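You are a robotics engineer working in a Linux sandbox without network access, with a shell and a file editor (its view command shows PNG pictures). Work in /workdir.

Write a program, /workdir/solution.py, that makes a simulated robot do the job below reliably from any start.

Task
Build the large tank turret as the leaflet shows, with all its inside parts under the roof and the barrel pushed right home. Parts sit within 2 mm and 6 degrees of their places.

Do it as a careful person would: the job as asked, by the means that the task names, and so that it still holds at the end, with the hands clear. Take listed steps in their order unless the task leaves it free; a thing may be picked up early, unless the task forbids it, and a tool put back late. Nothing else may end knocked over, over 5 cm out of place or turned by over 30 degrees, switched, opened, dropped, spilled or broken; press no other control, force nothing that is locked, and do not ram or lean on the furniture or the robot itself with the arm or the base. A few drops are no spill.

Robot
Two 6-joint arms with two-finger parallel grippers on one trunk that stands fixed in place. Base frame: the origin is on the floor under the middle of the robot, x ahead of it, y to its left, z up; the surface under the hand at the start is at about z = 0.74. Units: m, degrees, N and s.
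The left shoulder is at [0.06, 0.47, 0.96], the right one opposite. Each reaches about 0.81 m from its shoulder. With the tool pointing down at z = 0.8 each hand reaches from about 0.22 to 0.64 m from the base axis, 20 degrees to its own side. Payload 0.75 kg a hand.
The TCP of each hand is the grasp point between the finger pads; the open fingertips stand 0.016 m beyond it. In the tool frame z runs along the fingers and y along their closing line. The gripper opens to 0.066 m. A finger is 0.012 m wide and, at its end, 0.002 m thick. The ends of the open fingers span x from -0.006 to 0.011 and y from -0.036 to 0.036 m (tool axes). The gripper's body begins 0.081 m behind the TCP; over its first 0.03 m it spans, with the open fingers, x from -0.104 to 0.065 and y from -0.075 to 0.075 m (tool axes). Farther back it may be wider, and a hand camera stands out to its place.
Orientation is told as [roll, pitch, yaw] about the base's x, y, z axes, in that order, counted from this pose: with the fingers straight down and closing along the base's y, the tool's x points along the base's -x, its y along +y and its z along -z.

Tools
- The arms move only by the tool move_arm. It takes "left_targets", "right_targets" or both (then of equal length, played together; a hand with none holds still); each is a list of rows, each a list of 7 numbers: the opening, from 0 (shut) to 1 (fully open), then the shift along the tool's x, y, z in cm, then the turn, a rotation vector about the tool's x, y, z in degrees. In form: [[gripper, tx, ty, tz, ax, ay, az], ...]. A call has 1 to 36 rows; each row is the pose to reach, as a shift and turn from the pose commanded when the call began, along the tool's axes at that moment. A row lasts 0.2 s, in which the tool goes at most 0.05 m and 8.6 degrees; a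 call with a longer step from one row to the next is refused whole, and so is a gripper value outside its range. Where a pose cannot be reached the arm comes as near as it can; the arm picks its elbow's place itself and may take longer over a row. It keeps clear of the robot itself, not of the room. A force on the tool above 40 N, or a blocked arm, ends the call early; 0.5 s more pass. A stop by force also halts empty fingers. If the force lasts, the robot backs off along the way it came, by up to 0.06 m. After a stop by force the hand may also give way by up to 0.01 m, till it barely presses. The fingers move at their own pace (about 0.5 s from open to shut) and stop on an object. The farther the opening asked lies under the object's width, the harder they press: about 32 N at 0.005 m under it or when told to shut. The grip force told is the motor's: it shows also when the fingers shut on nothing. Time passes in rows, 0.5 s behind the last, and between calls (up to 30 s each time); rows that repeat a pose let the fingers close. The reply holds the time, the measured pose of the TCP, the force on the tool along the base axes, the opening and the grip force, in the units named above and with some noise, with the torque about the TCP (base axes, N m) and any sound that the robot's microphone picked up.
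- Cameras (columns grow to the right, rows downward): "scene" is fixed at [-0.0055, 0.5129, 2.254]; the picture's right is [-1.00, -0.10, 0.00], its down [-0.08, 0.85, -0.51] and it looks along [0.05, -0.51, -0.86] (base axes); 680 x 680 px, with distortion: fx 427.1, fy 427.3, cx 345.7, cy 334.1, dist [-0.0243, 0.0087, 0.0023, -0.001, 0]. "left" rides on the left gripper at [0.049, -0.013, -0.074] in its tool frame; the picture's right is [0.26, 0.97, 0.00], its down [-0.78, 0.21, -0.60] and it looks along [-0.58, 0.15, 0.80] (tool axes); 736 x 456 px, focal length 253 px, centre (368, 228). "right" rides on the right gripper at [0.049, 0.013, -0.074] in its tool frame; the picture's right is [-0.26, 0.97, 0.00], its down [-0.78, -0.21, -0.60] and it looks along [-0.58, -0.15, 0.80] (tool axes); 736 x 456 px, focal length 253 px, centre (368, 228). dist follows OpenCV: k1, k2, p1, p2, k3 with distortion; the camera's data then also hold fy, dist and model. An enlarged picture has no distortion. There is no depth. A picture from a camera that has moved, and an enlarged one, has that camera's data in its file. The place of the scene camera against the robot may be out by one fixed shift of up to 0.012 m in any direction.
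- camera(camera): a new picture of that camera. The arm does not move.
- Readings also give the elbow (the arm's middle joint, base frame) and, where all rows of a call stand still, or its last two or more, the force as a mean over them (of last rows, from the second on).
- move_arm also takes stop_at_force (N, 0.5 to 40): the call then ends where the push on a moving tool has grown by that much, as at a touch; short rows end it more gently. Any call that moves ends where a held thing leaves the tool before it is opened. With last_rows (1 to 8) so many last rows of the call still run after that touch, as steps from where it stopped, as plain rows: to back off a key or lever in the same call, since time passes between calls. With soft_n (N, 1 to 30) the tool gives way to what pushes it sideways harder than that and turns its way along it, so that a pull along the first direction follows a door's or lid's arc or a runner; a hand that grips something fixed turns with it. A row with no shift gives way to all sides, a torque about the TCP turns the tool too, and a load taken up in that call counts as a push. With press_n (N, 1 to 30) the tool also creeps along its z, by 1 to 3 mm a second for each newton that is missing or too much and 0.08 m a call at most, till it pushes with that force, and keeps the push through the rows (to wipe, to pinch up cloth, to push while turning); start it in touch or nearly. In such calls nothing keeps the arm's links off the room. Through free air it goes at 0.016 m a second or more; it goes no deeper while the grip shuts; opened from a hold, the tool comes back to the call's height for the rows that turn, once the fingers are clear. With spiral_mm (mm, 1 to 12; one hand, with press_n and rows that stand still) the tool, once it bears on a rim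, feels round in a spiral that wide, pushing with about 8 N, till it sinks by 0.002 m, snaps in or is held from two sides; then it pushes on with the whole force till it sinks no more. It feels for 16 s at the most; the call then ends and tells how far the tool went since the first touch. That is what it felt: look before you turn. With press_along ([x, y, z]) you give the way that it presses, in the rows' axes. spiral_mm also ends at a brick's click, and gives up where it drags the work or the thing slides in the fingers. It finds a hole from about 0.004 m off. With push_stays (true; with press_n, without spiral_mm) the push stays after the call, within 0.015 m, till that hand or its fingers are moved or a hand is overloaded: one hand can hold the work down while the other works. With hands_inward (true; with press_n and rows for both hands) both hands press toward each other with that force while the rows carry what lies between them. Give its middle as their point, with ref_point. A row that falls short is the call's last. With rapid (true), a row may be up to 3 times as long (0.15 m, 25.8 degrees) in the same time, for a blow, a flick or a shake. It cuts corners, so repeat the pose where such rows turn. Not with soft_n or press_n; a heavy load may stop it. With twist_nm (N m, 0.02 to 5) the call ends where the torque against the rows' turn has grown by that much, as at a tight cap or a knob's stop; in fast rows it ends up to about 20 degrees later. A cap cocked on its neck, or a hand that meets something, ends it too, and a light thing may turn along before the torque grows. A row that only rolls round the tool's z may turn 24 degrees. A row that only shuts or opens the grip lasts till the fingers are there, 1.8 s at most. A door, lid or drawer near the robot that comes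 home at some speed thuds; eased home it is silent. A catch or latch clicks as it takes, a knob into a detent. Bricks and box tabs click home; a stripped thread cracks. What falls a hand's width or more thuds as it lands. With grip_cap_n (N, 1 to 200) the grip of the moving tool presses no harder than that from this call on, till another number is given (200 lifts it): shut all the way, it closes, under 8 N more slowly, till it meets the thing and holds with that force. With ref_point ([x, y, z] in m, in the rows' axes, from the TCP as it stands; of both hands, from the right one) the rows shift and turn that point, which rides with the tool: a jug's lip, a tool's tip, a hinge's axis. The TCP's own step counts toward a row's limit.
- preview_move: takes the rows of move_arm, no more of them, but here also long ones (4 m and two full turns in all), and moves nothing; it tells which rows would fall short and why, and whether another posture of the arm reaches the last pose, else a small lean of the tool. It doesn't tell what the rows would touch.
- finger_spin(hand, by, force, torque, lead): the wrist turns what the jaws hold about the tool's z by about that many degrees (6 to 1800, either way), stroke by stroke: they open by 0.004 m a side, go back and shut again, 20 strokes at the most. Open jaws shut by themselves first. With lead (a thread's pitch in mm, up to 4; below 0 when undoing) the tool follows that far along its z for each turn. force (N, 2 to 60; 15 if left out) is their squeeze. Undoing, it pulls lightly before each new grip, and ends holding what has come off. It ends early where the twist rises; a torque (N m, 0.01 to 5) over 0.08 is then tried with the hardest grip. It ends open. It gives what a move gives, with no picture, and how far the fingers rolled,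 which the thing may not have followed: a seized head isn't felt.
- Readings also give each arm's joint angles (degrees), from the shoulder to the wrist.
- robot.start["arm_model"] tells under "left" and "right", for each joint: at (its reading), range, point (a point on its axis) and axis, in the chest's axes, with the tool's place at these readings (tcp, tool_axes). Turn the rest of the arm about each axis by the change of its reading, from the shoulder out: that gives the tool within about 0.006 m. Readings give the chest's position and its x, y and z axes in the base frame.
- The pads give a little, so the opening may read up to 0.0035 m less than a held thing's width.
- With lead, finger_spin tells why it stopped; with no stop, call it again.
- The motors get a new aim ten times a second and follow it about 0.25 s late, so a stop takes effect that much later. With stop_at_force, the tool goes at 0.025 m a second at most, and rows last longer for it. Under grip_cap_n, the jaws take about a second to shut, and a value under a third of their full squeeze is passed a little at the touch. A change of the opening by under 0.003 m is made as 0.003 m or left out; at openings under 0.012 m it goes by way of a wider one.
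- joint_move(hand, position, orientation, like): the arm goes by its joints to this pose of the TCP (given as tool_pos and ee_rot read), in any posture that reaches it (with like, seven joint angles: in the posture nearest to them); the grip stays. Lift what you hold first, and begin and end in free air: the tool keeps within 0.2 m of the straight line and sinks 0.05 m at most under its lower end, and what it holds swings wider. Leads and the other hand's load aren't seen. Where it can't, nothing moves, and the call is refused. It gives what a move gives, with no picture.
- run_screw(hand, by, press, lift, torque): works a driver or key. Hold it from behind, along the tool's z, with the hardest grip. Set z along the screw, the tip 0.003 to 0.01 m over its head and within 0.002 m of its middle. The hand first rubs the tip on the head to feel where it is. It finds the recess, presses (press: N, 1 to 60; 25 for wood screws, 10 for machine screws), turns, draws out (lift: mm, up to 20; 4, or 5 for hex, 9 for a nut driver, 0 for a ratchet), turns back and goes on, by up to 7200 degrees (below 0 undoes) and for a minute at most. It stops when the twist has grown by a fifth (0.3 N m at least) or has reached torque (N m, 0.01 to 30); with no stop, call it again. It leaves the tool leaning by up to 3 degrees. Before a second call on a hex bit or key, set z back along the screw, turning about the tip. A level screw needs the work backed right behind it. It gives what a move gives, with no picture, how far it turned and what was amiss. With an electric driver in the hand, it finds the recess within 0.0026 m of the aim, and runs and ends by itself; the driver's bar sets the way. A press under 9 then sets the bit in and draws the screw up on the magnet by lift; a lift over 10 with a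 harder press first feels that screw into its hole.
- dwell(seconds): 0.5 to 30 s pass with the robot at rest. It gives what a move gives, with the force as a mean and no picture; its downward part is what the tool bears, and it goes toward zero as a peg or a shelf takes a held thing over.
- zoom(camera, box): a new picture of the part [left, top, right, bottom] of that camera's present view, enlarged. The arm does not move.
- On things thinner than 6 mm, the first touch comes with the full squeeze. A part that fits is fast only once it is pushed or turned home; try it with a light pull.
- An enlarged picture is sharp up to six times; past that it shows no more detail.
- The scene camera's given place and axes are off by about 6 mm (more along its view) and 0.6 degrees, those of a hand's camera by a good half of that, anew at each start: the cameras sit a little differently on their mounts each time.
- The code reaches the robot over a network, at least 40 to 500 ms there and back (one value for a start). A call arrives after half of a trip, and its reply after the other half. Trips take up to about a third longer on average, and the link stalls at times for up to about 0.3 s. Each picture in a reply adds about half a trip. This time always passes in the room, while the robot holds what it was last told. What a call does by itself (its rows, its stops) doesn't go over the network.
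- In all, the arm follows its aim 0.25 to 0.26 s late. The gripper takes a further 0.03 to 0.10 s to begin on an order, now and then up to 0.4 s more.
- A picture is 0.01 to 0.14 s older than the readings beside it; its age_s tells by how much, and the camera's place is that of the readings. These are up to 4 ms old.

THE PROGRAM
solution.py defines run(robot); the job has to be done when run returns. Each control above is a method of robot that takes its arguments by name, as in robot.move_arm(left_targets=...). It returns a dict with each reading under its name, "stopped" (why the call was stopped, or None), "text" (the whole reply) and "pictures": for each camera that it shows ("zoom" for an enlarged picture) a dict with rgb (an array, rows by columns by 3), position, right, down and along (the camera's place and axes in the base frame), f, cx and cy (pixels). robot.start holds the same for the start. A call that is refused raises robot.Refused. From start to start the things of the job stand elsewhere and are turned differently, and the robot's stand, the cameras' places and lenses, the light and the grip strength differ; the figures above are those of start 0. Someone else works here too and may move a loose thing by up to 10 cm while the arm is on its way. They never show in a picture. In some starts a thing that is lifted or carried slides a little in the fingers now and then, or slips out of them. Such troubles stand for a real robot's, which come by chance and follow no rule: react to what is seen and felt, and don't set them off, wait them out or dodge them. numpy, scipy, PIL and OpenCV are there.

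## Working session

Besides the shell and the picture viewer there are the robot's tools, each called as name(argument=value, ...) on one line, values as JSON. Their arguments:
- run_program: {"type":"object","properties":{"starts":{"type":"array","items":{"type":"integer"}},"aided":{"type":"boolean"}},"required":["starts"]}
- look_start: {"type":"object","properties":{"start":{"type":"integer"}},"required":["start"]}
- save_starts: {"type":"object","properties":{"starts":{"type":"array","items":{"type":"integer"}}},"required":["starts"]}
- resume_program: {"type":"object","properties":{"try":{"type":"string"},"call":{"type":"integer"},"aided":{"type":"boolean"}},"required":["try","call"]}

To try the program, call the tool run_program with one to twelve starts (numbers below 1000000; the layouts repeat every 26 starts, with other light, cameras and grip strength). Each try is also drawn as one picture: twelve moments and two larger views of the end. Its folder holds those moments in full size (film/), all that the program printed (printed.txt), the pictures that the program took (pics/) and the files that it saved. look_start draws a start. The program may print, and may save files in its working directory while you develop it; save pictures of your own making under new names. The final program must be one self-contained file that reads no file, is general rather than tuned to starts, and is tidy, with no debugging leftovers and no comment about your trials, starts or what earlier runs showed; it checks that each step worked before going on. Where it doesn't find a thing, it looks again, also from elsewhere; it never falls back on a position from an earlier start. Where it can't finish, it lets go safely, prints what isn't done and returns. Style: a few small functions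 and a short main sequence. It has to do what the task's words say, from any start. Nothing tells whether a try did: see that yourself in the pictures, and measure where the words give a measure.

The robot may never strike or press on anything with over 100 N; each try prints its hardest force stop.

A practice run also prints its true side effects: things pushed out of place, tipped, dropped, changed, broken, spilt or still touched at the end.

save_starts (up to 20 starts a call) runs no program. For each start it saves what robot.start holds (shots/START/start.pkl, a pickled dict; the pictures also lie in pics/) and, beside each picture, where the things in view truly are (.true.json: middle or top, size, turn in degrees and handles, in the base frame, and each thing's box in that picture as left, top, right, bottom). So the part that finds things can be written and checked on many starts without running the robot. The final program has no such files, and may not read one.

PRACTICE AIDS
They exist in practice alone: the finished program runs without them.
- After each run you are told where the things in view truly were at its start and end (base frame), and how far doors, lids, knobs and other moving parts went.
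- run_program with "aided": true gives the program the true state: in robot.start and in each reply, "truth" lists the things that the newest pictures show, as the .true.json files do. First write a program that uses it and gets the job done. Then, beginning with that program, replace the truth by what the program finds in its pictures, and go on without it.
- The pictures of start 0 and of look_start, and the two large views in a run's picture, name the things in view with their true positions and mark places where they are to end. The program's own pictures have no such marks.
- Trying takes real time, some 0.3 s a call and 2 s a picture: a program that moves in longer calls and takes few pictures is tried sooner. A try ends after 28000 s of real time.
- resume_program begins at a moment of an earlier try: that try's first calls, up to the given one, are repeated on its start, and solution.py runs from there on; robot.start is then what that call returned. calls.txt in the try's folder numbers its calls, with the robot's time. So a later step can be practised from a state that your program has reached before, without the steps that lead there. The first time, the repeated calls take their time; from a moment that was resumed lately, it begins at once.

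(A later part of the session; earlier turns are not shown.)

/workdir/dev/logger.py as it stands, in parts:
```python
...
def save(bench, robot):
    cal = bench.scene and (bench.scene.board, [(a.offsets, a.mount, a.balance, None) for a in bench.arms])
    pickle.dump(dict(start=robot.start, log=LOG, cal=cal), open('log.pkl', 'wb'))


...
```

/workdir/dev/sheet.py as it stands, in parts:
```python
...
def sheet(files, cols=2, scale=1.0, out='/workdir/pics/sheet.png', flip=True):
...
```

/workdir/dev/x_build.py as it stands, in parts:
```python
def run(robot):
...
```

run_program(starts=[0,1,3,4,7,8,9,10,11,12,22,25], aided=true)

```text
start 0: the program ran to its end; ended at 1595 s after 738 calls; force stops 0; side effects: none; picture: runs/033_start0/film.png
truly, at the start (base frame, m): model breech middle [0.431, 0.294, 0.766], turned 38.0 degrees; model radio middle [0.469, 0.157, 0.761], turned -105.0 degrees; stowage rack middle [0.399, -0.046, 0.763], turned 83.0 degrees; round turret seat middle [0.592, -0.178, 0.761], turned -22.0 degrees; round turret seat middle [0.443, 0.225, 0.761], turned -149.0 degrees; turret roof middle [0.642, 0.264, 0.76], turned -13.0 degrees; turret cupola middle [0.568, -0.307, 0.759], turned 61.0 degrees; wide cupola hatch middle [0.489, -0.314, 0.758], turned -170.0 degrees; small roof hatch middle [0.6, -0.226, 0.757], turned -170.0 degrees; turret mantlet middle [0.529, -0.147, 0.763], turned -112.0 degrees; model barrel middle [0.423, -0.213, 0.764], turned -90.0 degrees; turret project board middle [0.535, -0.05, 0.752], turned -90.0 degrees; large turret shell middle [0.59, -0.001, 0.773], turned -90.0 degrees
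truly, at the end (base frame, m): turret roof middle [0.461, 0.213, 0.804], turned -110.0 degrees; turret cupola middle [0.487, 0.207, 0.81], turned 130.0 degrees; wide cupola hatch middle [0.487, 0.207, 0.825], turned -177.0 degrees; small roof hatch middle [0.433, 0.217, 0.808], turned 72.0 degrees; turret mantlet middle [0.424, 0.11, 0.775], turned -110.0 degrees; model barrel middle [0.385, 0.008, 0.768], turned -111.0 degrees; large turret shell middle [0.46, 0.209, 0.773], turned -110.0 degrees
rack: the rack does not go in
[] 112

start 1: the program ran to its end; ended at 1437 s after 589 calls; force stops 0; side effects: none; picture: runs/033_start1/film.png
truly, at the start (base frame, m): model breech middle [0.287, 0.314, 0.766], turned 128.0 degrees; model radio middle [0.372, 0.21, 0.761], turned 46.0 degrees; stowage rack middle [0.299, 0.017, 0.763], turned 178.0 degrees; round turret seat middle [0.378, 0.394, 0.761], turned 68.0 degrees; round turret seat middle [0.515, -0.096, 0.761], turned 160.0 degrees; turret roof middle [0.522, 0.336, 0.76], turned -17.0 degrees; turret cupola middle [0.457, -0.25, 0.759], turned 149.0 degrees; wide cupola hatch middle [0.427, -0.394, 0.758], turned 14.0 degrees; small roof hatch middle [0.275, -0.351, 0.754], turned 9.0 degrees; turret mantlet middle [0.261, -0.238, 0.755], turned 169.0 degrees; model barrel middle [0.323, -0.163, 0.764], turned -90.0 degrees; large turret shell middle [0.49, 0.049, 0.773], turned -90.0 degrees; turret project board middle [0.435, 0.0, 0.752], turned -90.0 degrees; turret leaflet middle [0.704, -0.019, 0.873], turned -89.0 degrees; duster middle [0.531, -0.662, 0.756], its own corners [[0.473, -0.726, 0.741], [0.433, -0.654, 0.743], [0.617, -0.644, 0.741], [0.597, -0.731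, 0.741]], 27% lying open
truly, at the end (base frame, m): turret roof middle [0.384, 0.228, 0.804], turned -98.0 degrees; turret cupola middle [0.41, 0.226, 0.81], turned -5.0 degrees; wide cupola hatch middle [0.41, 0.226, 0.825], turned -146.0 degrees; small roof hatch middle [0.356, 0.225, 0.808], turned 83.0 degrees; turret mantlet middle [0.37, 0.119, 0.775], turned -98.0 degrees; model barrel middle [0.355, 0.01, 0.768], turned -98.0 degrees; large turret shell middle [0.384, 0.223, 0.773], turned -98.0 degrees; duster middle [0.531, -0.662, 0.756], its own corners [[0.473, -0.726, 0.741], [0.433, -0.654, 0.743], [0.617, -0.644, 0.741], [0.597, -0.731, 0.741]], 27% lying open
[] 118

start 3: the program ran to its end; ended at 884 s after 363 calls; force stops 0; side effects: none; picture: runs/033_start3/film.png
truly, at the start (base frame, m): model breech middle [0.441, 0.353, 0.766], turned -99.0 degrees; model radio middle [0.631, 0.194, 0.761], turned 58.0 degrees; stowage rack middle [0.327, 0.108, 0.761], turned -73.0 degrees; round turret seat middle [0.441, 0.091, 0.761], turned -50.0 degrees; round turret seat middle [0.435, 0.047, 0.761], turned -13.0 degrees; turret roof middle [0.566, 0.35, 0.76], turned -116.0 degrees; turret cupola middle [0.517, -0.288, 0.759], turned 120.0 degrees; wide cupola hatch middle [0.512, -0.358, 0.758], turned 96.0 degrees; small roof hatch middle [0.536, -0.172, 0.757], turned -116.0 degrees; turret mantlet middle [0.577, -0.111, 0.763], turned 11.0 degrees; model barrel middle [0.349, -0.062, 0.754], turned 72.0 degrees; turret project board middle [0.485, 0.0, 0.752], turned -90.0 degrees; large turret shell middle [0.54, 0.049, 0.773], turned -90.0 degrees
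truly, at the end (base frame, m): stowage rack middle [0.405, 0.247, 0.767], turned 71.0 degrees; round turret seat middle [0.306, 0.122, 0.751], turned 53.0 degrees; round turret seat middle [0.42, 0.199, 0.765], turned -140.0 degrees; turret roof middle [0.566, 0.35, 0.76], turned -116.0 degrees; turret cupola middle [0.517, -0.288, 0.759], turned 120.0 degrees; wide cupola hatch middle [0.512, -0.358, 0.758], turned 96.0 degrees; small roof hatch middle [0.536, -0.172, 0.757], turned -116.0 degrees; turret mantlet middle [0.577, -0.111, 0.763], turned 11.0 degrees; model barrel middle [0.348, -0.063, 0.754], turned 73.0 degrees; large turret shell middle [0.385, 0.191, 0.773], turned -109.0 degrees
seat: the seat is no longer where it was
not found: seat
seat: the seat is no longer where it was
not found: seat
seat: there is no way to take the seat
seat: there is no way to take the seat
seat: there is no way to take the seat
seat: there is no way to take the seat
seat: there is no way to take the seat
seat: there is no way to take the seat
seat: there is no way to take the seat
gave up on the seat
['seat', 'breech', 'mantlet', 'roof', 'small hatch', 'cupola', 'wide hatch', 'barrel'] 108

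start 4: the program ran to its end; ended at 1283 s after 599 calls; force stops 0; side effects: none; picture: runs/033_start4/film.png
truly, at the start (base frame, m): model breech middle [0.326, 0.286, 0.766], turned 61.0 degrees; model radio middle [0.276, 0.007, 0.753], turned -91.0 degrees; stowage rack middle [0.504, -0.178, 0.763], turned 132.0 degrees; round turret seat middle [0.292, -0.043, 0.761], turned -179.0 degrees; round turret seat middle [0.388, 0.101, 0.761], turned -139.0 degrees; turret roof middle [0.461, 0.241, 0.76], turned -88.0 degrees; turret cupola middle [0.49, -0.363, 0.759], turned 14.0 degrees; wide cupola hatch middle [0.368, -0.483, 0.75], turned -1.0 degrees; turret mantlet middle [0.369, -0.219, 0.763], turned 0.0 degrees; model barrel middle [0.323, -0.213, 0.764], turned -90.0 degrees; large turret shell middle [0.49, -0.001, 0.773], turned -90.0 degrees; turret project board middle [0.435, -0.05, 0.752], turned -90.0 degrees; turret leaflet middle [0.759, 0.071, 0.873], turned -101.0 degrees
truly, at the end (base frame, m): turret roof middle [0.35, 0.166, 0.804], turned -79.0 degrees; turret cupola middle [0.376, 0.173, 0.81], turned -17.0 degrees; wide cupola hatch middle [0.375, 0.173, 0.825], turned 104.0 degrees; small roof hatch middle [0.324, 0.155, 0.808], turned -78.0 degrees; turret mantlet middle [0.372, 0.058, 0.775], turned -79.0 degrees; model barrel middle [0.392, -0.05, 0.768], turned -79.0 degrees; large turret shell middle [0.351, 0.161, 0.773], turned -79.0 degrees; turret project board middle [0.435, -0.049, 0.752], turned -90.0 degrees
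[] 116

start 7: the program ran to its end; ended at 1484 s after 589 calls; force stops 0; side effects: none; picture: runs/033_start7/film.png
truly, at the start (base frame, m): model breech middle [0.356, 0.299, 0.766], turned 45.0 degrees; model radio middle [0.578, 0.187, 0.761], turned -127.0 degrees; stowage rack middle [0.336, 0.006, 0.763], turned 148.0 degrees; round turret seat middle [0.437, -0.051, 0.761], turned 55.0 degrees; round turret seat middle [0.342, -0.169, 0.761], turned -90.0 degrees; turret roof middle [0.611, 0.361, 0.758], turned 104.0 degrees; turret cupola middle [0.519, -0.26, 0.759], turned 17.0 degrees; wide cupola hatch middle [0.524, -0.358, 0.758], turned 169.0 degrees; small roof hatch middle [0.564, -0.199, 0.757], turned -90.0 degrees; turret mantlet middle [0.544, -0.107, 0.763], turned 152.0 degrees; model barrel middle [0.373, -0.163, 0.764], turned -90.0 degrees; turret project board middle [0.485, 0.0, 0.752], turned -90.0 degrees; large turret shell middle [0.54, 0.049, 0.773], turned -90.0 degrees
truly, at the end (base frame, m): turret roof middle [0.416, 0.224, 0.804], turned -108.0 degrees; turret cupola middle [0.442, 0.217, 0.81], turned -80.0 degrees; wide cupola hatch middle [0.441, 0.217, 0.825], turned 140.0 degrees; small roof hatch middle [0.388, 0.227, 0.808], turned 74.0 degrees; turret mantlet middle [0.382, 0.119, 0.775], turned -108.0 degrees; model barrel middle [0.347, 0.016, 0.768], turned -109.0 degrees; large turret shell middle [0.415, 0.219, 0.773], turned -108.0 degrees
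[] 115

start 8: the program ran to its end; ended at 1561 s after 679 calls; force stops 0; side effects: none; picture: runs/033_start8/film.png
truly, at the start (base frame, m): model breech middle [0.42, 0.387, 0.766], turned 140.0 degrees; model radio middle [0.627, 0.181, 0.761], turned -68.0 degrees; stowage rack middle [0.573, -0.143, 0.763], turned -50.0 degrees; round turret seat middle [0.485, -0.161, 0.761], turned 150.0 degrees; round turret seat middle [0.438, 0.185, 0.761], turned -100.0 degrees; turret roof middle [0.563, 0.328, 0.76], turned -173.0 degrees; turret cupola middle [0.508, -0.265, 0.759], turned 101.0 degrees; wide cupola hatch middle [0.491, -0.398, 0.758], turned 167.0 degrees; small roof hatch middle [0.427, -0.054, 0.757], turned -42.0 degrees; turret mantlet middle [0.388, 0.002, 0.763], turned 1.0 degrees; model barrel middle [0.342, -0.089, 0.754], turned 90.0 degrees; turret project board middle [0.485, 0.0, 0.752], turned -90.0 degrees; large turret shell middle [0.54, 0.049, 0.773], turned -90.0 degrees
truly, at the end (base frame, m): turret roof middle [0.413, 0.225, 0.804], turned -109.0 degrees; turret cupola middle [0.439, 0.219, 0.81], turned -169.0 degrees; wide cupola hatch middle [0.438, 0.219, 0.825], turned -99.0 degrees; small roof hatch middle [0.384, 0.229, 0.808], turned 69.0 degrees; turret mantlet middle [0.378, 0.121, 0.775], turned -109.0 degrees; model barrel middle [0.342, 0.018, 0.769], turned -109.0 degrees; large turret shell middle [0.411, 0.221, 0.773], turned -109.0 degrees
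radio: the radio is no longer where it was
not found: radio
barrel: the right arm was stopped: out of reach
[] 121

start 9: the program ran to its end; ended at 1348 s after 588 calls; force stops 0; side effects: none; picture: runs/033_start9/film.png
truly, at the start (base frame, m): model breech middle [0.371, 0.294, 0.766], turned 75.0 degrees; model radio middle [0.375, 0.375, 0.761], turned 5.0 degrees; stowage rack middle [0.317, -0.106, 0.76], turned 101.0 degrees; round turret seat middle [0.436, 0.062, 0.761], turned 61.0 degrees; round turret seat middle [0.41, -0.028, 0.761], turned 85.0 degrees; turret roof middle [0.52, 0.327, 0.76], turned -70.0 degrees; turret cupola middle [0.477, -0.234, 0.759], turned 7.0 degrees; wide cupola hatch middle [0.477, -0.437, 0.75], turned 130.0 degrees; small roof hatch middle [0.419, -0.148, 0.758], turned -99.0 degrees; turret mantlet middle [0.514, -0.173, 0.763], turned -161.0 degrees; model barrel middle [0.373, -0.163, 0.764], turned -90.0 degrees; turret project board middle [0.485, 0.0, 0.752], turned -90.0 degrees; large turret shell middle [0.54, 0.049, 0.773], turned -90.0 degrees
truly, at the end (base frame, m): round turret seat middle [0.43, 0.204, 0.765], turned -56.0 degrees; round turret seat middle [0.374, 0.224, 0.765], turned -60.0 degrees; turret roof middle [0.397, 0.201, 0.804], turned -110.0 degrees; turret cupola middle [0.477, -0.234, 0.759], turned 7.0 degrees; wide cupola hatch middle [0.477, -0.437, 0.75], turned 130.0 degrees; turret mantlet middle [0.36, 0.096, 0.775], turned -110.0 degrees; model barrel middle [0.373, -0.163, 0.764], turned -90.0 degrees; large turret shell middle [0.395, 0.196, 0.773], turned -110.0 degrees
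seat: the seat is no longer where it was
not found: seat
roof: the roof is not in its place
roof: the turret is no longer where it was
not found: shell
not found: shell
not found: shell
not found: shell
not found: shell
gave up on the roof
['roof', 'small hatch', 'cupola', 'wide hatch', 'barrel'] 153

start 10: the program ran to its end; ended at 1401 s after 623 calls; force stops 0; side effects: none; picture: runs/033_start10/film.png
truly, at the start (base frame, m): model breech middle [0.55, 0.249, 0.766], turned -17.0 degrees; model radio middle [0.383, 0.256, 0.761], turned 171.0 degrees; stowage rack middle [0.382, -0.132, 0.763], turned 47.0 degrees; round turret seat middle [0.358, 0.422, 0.761], turned -107.0 degrees; round turret seat middle [0.263, 0.337, 0.75], turned -96.0 degrees; turret roof middle [0.534, 0.398, 0.76], turned -105.0 degrees; turret cupola middle [0.424, -0.209, 0.759], turned 96.0 degrees; wide cupola hatch middle [0.407, -0.328, 0.758], turned -8.0 degrees; small roof hatch middle [0.276, -0.274, 0.754], turned -155.0 degrees; turret mantlet middle [0.339, -0.278, 0.763], turned 142.0 degrees; model barrel middle [0.323, -0.113, 0.764], turned -90.0 degrees; turret project board middle [0.435, 0.05, 0.752], turned -90.0 degrees; large turret shell middle [0.49, 0.099, 0.773], turned -90.0 degrees; turret leaflet middle [0.738, 0.061, 0.873], turned -96.0 degrees
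truly, at the end (base frame, m): turret roof middle [0.342, 0.208, 0.804], turned -99.0 degrees; turret cupola middle [0.368, 0.206, 0.81], turned -65.0 degrees; wide cupola hatch middle [0.368, 0.206, 0.825], turned -160.0 degrees; small roof hatch middle [0.313, 0.207, 0.808], turned 83.0 degrees; turret mantlet middle [0.326, 0.099, 0.775], turned -99.0 degrees; model barrel middle [0.309, -0.009, 0.769], turned -99.0 degrees; large turret shell middle [0.341, 0.203, 0.773], turned -99.0 degrees; duster middle [0.531, -0.612, 0.756], its own corners [[0.473, -0.676, 0.741], [0.433, -0.604, 0.743], [0.617, -0.594, 0.741], [0.597, -0.681, 0.741]], 27% lying open; turret project board middle [0.435, 0.05, 0.752], turned -90.0 degrees
seat: the seat is no longer where it was
not found: seat
[] 120

start 11: the program ran to its end; ended at 1285 s after 549 calls; force stops 0; side effects: none; picture: runs/033_start11/film.png
truly, at the start (base frame, m): model breech middle [0.383, 0.25, 0.766], turned 140.0 degrees; model radio middle [0.461, 0.227, 0.761], turned -40.0 degrees; stowage rack middle [0.453, 0.149, 0.763], turned 8.0 degrees; round turret seat middle [0.429, 0.541, 0.761], turned -110.0 degrees; turret roof middle [0.572, 0.49, 0.76], turned 62.0 degrees; turret cupola middle [0.475, -0.264, 0.755], turned -70.0 degrees; wide cupola hatch middle [0.585, -0.184, 0.758], turned 68.0 degrees; small roof hatch middle [0.373, -0.256, 0.75], turned -106.0 degrees; turret mantlet middle [0.362, 0.009, 0.755], turned 171.0 degrees; model barrel middle [0.423, -0.013, 0.764], turned -90.0 degrees; turret project board middle [0.535, 0.15, 0.752], turned -90.0 degrees; large turret shell middle [0.59, 0.199, 0.773], turned -90.0 degrees
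truly, at the end (base frame, m): round turret seat middle [0.467, 0.205, 0.765], turned -32.0 degrees; turret roof middle [0.434, 0.202, 0.804], turned -111.0 degrees; turret cupola middle [0.475, -0.264, 0.755], turned -70.0 degrees; wide cupola hatch middle [0.585, -0.184, 0.758], turned 68.0 degrees; small roof hatch middle [0.372, -0.256, 0.75], turned -106.0 degrees; turret mantlet middle [0.394, 0.099, 0.775], turned -111.0 degrees; model barrel middle [0.594, 0.391, 0.754], turned 45.0 degrees; large turret shell middle [0.432, 0.198, 0.773], turned -111.0 degrees; turret project board middle [0.535, 0.15, 0.752], turned -90.0 degrees; duster middle [0.631, -0.512, 0.756], its own corners [[0.573, -0.576, 0.741], [0.533, -0.504, 0.743], [0.717, -0.494, 0.741], [0.697, -0.581, 0.741]], 27% lying open
roof: the roof is not in its place
roof: the turret is no longer where it was
not found: shell
not found: shell
not found: shell
not found: shell
not found: shell
gave up on the roof
['roof', 'small hatch', 'cupola', 'wide hatch', 'barrel'] 159

start 12: the program ran to its end; ended at 2052 s after 990 calls; force stops 0; side effects: none; picture: runs/033_start12/film.png
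truly, at the start (base frame, m): model breech middle [0.393, 0.375, 0.766], turned 104.0 degrees; model radio middle [0.421, 0.059, 0.761], turned -41.0 degrees; stowage rack middle [0.643, 0.201, 0.763], turned -162.0 degrees; round turret seat middle [0.405, 0.204, 0.761], turned -166.0 degrees; round turret seat middle [0.401, 0.112, 0.761], turned -18.0 degrees; turret roof middle [0.604, 0.378, 0.76], turned -109.0 degrees; turret cupola middle [0.559, -0.364, 0.759], turned 157.0 degrees; wide cupola hatch middle [0.598, -0.25, 0.758], turned 51.0 degrees; small roof hatch middle [0.378, -0.27, 0.755], turned -86.0 degrees; turret mantlet middle [0.607, -0.107, 0.763], turned 60.0 degrees; model barrel middle [0.423, -0.163, 0.764], turned -90.0 degrees; turret project board middle [0.535, 0.0, 0.752], turned -90.0 degrees; large turret shell middle [0.59, 0.049, 0.773], turned -90.0 degrees
truly, at the end (base frame, m): turret roof middle [0.452, 0.224, 0.804], turned -114.0 degrees; turret cupola middle [0.478, 0.215, 0.81], turned 126.0 degrees; wide cupola hatch middle [0.477, 0.214, 0.825], turned 62.0 degrees; small roof hatch middle [0.424, 0.229, 0.808], turned 70.0 degrees; turret mantlet middle [0.407, 0.124, 0.793], turned -114.0 degrees; model barrel middle [0.425, -0.159, 0.764], turned -90.0 degrees; large turret shell middle [0.45, 0.219, 0.773], turned -114.0 degrees
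small hatch: the small hatch does not go in
cupola: the cupola does not go in
barrel: the turret is no longer where it was
not found: shell
barrel: the turret is no longer where it was
not found: shell
barrel: the turret is no longer where it was
not found: shell
barrel: there is no way to take the barrel
barrel: there is no way to take the barrel
barrel: there is no way to take the barrel
barrel: there is no way to take the barrel
barrel: there is no way to take the barrel
gave up on the barrel
['barrel'] 149

start 22: the program ran to its end; ended at 1567 s after 661 calls; force stops 0; side effects: none; picture: runs/033_start22/film.png
truly, at the start (base frame, m): model breech middle [0.686, 0.232, 0.751], turned 69.0 degrees; model radio middle [0.336, 0.296, 0.761], turned -9.0 degrees; stowage rack middle [0.448, 0.146, 0.763], turned -131.0 degrees; round turret seat middle [0.448, -0.109, 0.761], turned -89.0 degrees; round turret seat middle [0.325, 0.12, 0.753], turned -165.0 degrees; turret roof middle [0.478, 0.329, 0.76], turned 52.0 degrees; turret cupola middle [0.519, -0.362, 0.759], turned 48.0 degrees; wide cupola hatch middle [0.491, -0.272, 0.758], turned -167.0 degrees; small roof hatch middle [0.581, -0.166, 0.757], turned 13.0 degrees; turret mantlet middle [0.499, -0.174, 0.763], turned 37.0 degrees; model barrel middle [0.396, -0.161, 0.754], turned -92.0 degrees; turret project board middle [0.485, -0.05, 0.752], turned -90.0 degrees; large turret shell middle [0.54, -0.001, 0.773], turned -90.0 degrees
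truly, at the end (base frame, m): turret roof middle [0.387, 0.151, 0.804], turned -112.0 degrees; turret cupola middle [0.519, -0.361, 0.759], turned 48.0 degrees; wide cupola hatch middle [0.491, -0.271, 0.758], turned -167.0 degrees; small roof hatch middle [0.581, -0.165, 0.757], turned 13.0 degrees; turret mantlet middle [0.345, 0.049, 0.775], turned -112.0 degrees; model barrel middle [0.396, -0.16, 0.754], turned -92.0 degrees; large turret shell middle [0.385, 0.146, 0.773], turned -112.0 degrees
roof: the roof is not in its place
roof: the turret is no longer where it was
not found: shell
not found: shell
not found: shell
not found: shell
not found: shell
gave up on the roof
['roof', 'small hatch', 'cupola', 'wide hatch', 'barrel'] 159

start 25: the program ran to its end; ended at 1473 s after 600 calls; force stops 0; side effects: none; picture: runs/033_start25/film.png
truly, at the start (base frame, m): model breech middle [0.278, 0.308, 0.766], turned 11.0 degrees; model radio middle [0.293, 0.094, 0.761], turned 4.0 degrees; stowage rack middle [0.506, -0.158, 0.763], turned -121.0 degrees; round turret seat middle [0.262, 0.228, 0.75], turned -89.0 degrees; round turret seat middle [0.364, 0.087, 0.761], turned 51.0 degrees; turret roof middle [0.47, 0.397, 0.76], turned -114.0 degrees; turret cupola middle [0.401, -0.32, 0.759], turned 123.0 degrees; wide cupola hatch middle [0.366, -0.209, 0.758], turned -179.0 degrees; small roof hatch middle [0.277, -0.3, 0.754], turned 116.0 degrees; turret mantlet middle [0.412, -0.122, 0.763], turned -176.0 degrees; model barrel middle [0.323, -0.113, 0.764], turned -90.0 degrees; turret project board middle [0.435, 0.05, 0.752], turned -90.0 degrees; large turret shell middle [0.49, 0.099, 0.773], turned -90.0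 degrees; turret leaflet middle [0.752, 0.086, 0.873], turned -103.0 degrees
truly, at the end (base frame, m): turret roof middle [0.383, 0.223, 0.804], turned -99.0 degrees; turret cupola middle [0.409, 0.221, 0.81], turned -73.0 degrees; wide cupola hatch middle [0.409, 0.221, 0.825], turned 104.0 degrees; small roof hatch middle [0.355, 0.222, 0.808], turned 81.0 degrees; turret mantlet middle [0.366, 0.115, 0.775], turned -99.0 degrees; model barrel middle [0.349, 0.007, 0.768], turned -99.0 degrees; large turret shell middle [0.383, 0.219, 0.773], turned -99.0 degrees; duster middle [0.531, -0.612, 0.756], its own corners [[0.473, -0.676, 0.741], [0.433, -0.604, 0.743], [0.618, -0.593, 0.741], [0.597, -0.681, 0.741]], 27% lying open; turret project board middle [0.435, 0.051, 0.752], turned -90.0 degrees
[] 113
```

```bash
cd /workdir/dev; python3 judge.py ../runs/033_start{0,1,4,7,8,10,25,12}; python3 events.py ../runs/033_start{9,11,22} | grep -E "^033|roof|mantlet" | cut -c1-420; python3 events.py ../runs/033_start{3,12,0,8} | cut -c1-600 | grep -E "^033|!!"
```

```text
033_start0 . . . . . . . . . . .
033_start1 . . . . . . . . cupol [1 -2 0] y-27 t0 . .
033_start4 . . . . . . . . . . .
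033_start7 . . . . . . . . cupol [1 -1 0] y28 t0 . .
033_start8 . . . . . . . . . . .
033_start10 . . . . . . . . cupol [0 -1 0] y-26 t0 . .
033_start25 . . . . . . . . cupol [1 -2 0] y26 t0 . .
033_start12 . . . . . mantl [-1 -1 18] y0 t39 . small [1 0 0] y4 t0 . . barre [140 65 -5] y0 t0
033_start9: site3 P(breech) P(shell) sight#29[7.3mm 4deg s0.54]
  mantlet@307: P P I0.3 
  roof@359: P I0.5  check#77[2.2mm 0deg s0.55] !!#77 the roof is not in its place!! watch#78[4mm s0.13] !!#78 the turret is no longer where it was!! search#93(shell>shell 0.02) search#94(shell>shell 0.02) search#95(shell>shell 0.02) search#96(shell>shell 0.01) search#111(shell>shell 0.04) search#112(shell>shell 0.06) search#113(shell>shell 0.02) search#114(shell>shell 0.02) search#129(shell>shell 0.04) search#130(she
033_start11: site13 P(rack) P(radio) P(breech) P(barrel) P(shell) sight#35[6.4mm 4deg s0.53]
  mantlet@300: P I-0.0 
  roof@329: Pw I0.7  check#65[3.0mm 0deg s0.61] !!#65 the roof is not in its place!! watch#66[4mm s0.14] !!#66 the turret is no longer where it was!! search#81(shell>shell 0.04) search#82(shell>shell 0.04) search#83(shell>shell 0.03) search#84(shell>shell 0.04) search#99(shell>shell 0.03) search#100(shell>shell 0.03) search#101(shell>shell 0.03) search#102(shell>shell 0.03) search#117(shell>shell 0.04) search#118(she
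033_start22: search#25(radio>radio 0.19) site9 P(rack) P(seat) P(shell) sight#32[6.2mm 3deg s0.36]
  mantlet@381: P P pick#64[4.0mm 4deg s0.69]www I-1.5  check#67[1.8mm 0deg s0.58]
  roof@438: Pw I0.9  watch#73[4mm s0.62] check#73[3.2mm 0deg s0.55] !!#73 the roof is not in its place!! watch#74[4mm s0.13] !!#74 the turret is no longer where it was!! search#89(shell>shell 0.02) search#90(shell>shell 0.02) search#91(shell>shell 0.05) search#92(shell>shell 0.02) search#107(shell>shell 0.02) search#108(shell>shell 0.02) search#109(shell>shell 0.03) search#110(shell>shell 0.02) search#125(shell>shell
033_start3: search#24(rack>rack 0.25) site3 P(rack) P(shell)
  seat@198: P pick#40[21.8mm 0deg s0.21] !!#40 the seat is no longer where it was!! P Pw I1.0 
  seat@289: P pick#62[23.4mm 0deg s0.05] !!#62 the seat is no longer where it was!! !!#77 there is no way to take the seat!! !!#77 there is no way to take the seat!! !!#77 there is no way to take the seat!! !!#77 there is no way to take the seat!! !!#77 there is no way to take the seat!! !!#77 there is no way to take the seat!! !!#77 there is no way to take the seat!!
033_start12: site7 P(seat) P(seat) P(shell) sight#31[7.9mm 3deg s0.33]
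  small hatch@353: P pick#64[5.0mm 3deg s0.65] P pick#66[5.1mm 3deg s0.74]ww I3.9 ww I4.0 www I3.9 www I3.5 www I3.3 ww I3.5  !!#73 the small hatch does not go in!! P pick#74[5.6mm 0deg s0.75]www I1.5 
  cupola@516: P P pick#80[4.6mm 0deg s0.59]ww I5.6 www I5.6 ww I5.0 www I5.6 ww I5.4 www I5.4  !!#87 the cupola does not go in!! Pww I1.5 
  barrel@725: P watch#99[1mm s0.28] watch#100[29mm s0.29] watch#101[15mm s0.25] !!#101 the turret is no longer where it was!! search#116(shell>shell 0.20) P watch#120[6mm s0.29] watch#121[5mm s0.20] !!#121 the turret is no longer where it was!! P watch#139[4mm s0.42] watch#140[3mm s0.24] !!#140 the turret is no longer where it was!! P !!#156 there is no way to take the barrel!! !!#156 there is no way to take the barrel!! !!#156 there is no way to take the barrel!! !!#156 there is no way to take the barrel!! !!#156 there is no way to take the barrel!!
033_start0: site10 P(radio) P(seat) P(breech) P(shell) sight#33[7.6mm 6deg s0.44]
  rack@163: P sight#35[1.5mm 9deg s0.38]www I5.8  watch#37[4mm s0.45]www I5.8  watch#38[4mm s0.46]wwww I5.7  watch#39[4mm s0.45]www I5.8  watch#40[4mm s0.44]www I5.6  watch#41[4mm s0.44]www I5.8  !!#41 the rack does not go in!! P pick#42[4.4mm 3deg s0.46]w I-0.2  watch#45[3mm s0.46]
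033_start8: site3 P(seat) P(shell) sight#29[6.3mm 4deg s0.56]
  radio@171: P pick#36[14.0mm 180deg s0.07] !!#36 the radio is no longer where it was!! Pw I-0.9 
  barrel@576: P sight#98[6.3mm 0deg s0.77] 23/2 18/2 17/4 16/5 16/8 15/11 watch#100[4mm s0.34] 10/1 4/3 !!#101 the right arm was stopped: out of reach!! P 4/2 3/5 2/7 2/10 2/12
```

```bash
cd /workdir/dev; cat > multi.py <<'E'
"multi.py half run:idx,idx ... : one sheet from several runs"
import sys,os,subprocess,numpy as np
from PIL import Image
ims=[]; px=int(os.environ.get('PX',480))
for a in sys.argv[2:]:
    r,idx=a.split(':'); idx=idx.split(',')
    subprocess.run([sys.executable,'view.py','../runs/'+r.replace('_','_start'),sys.argv[1],*idx]); im=np.array(Image.open('../pics/sheet.png')); cols=im.shape[1]//px
    ims+=[im[k//cols*px:(k//cols+1)*px,k%cols*px:(k%cols+1)*px] for k in range(len(idx))]
cols=min(1500//px,len(ims)); ims+=[0*ims[0]]*(-len(ims)%cols)
Image.fromarray(np.vstack([np.hstack(ims[k:k+cols]) for k in range(0,len(ims),cols)])).save('../pics/sheet.png')
E
PX=500 python3 multi.py 130 033_9:76,77,78 033_22:72,73,74
```

```text
(no output)
```

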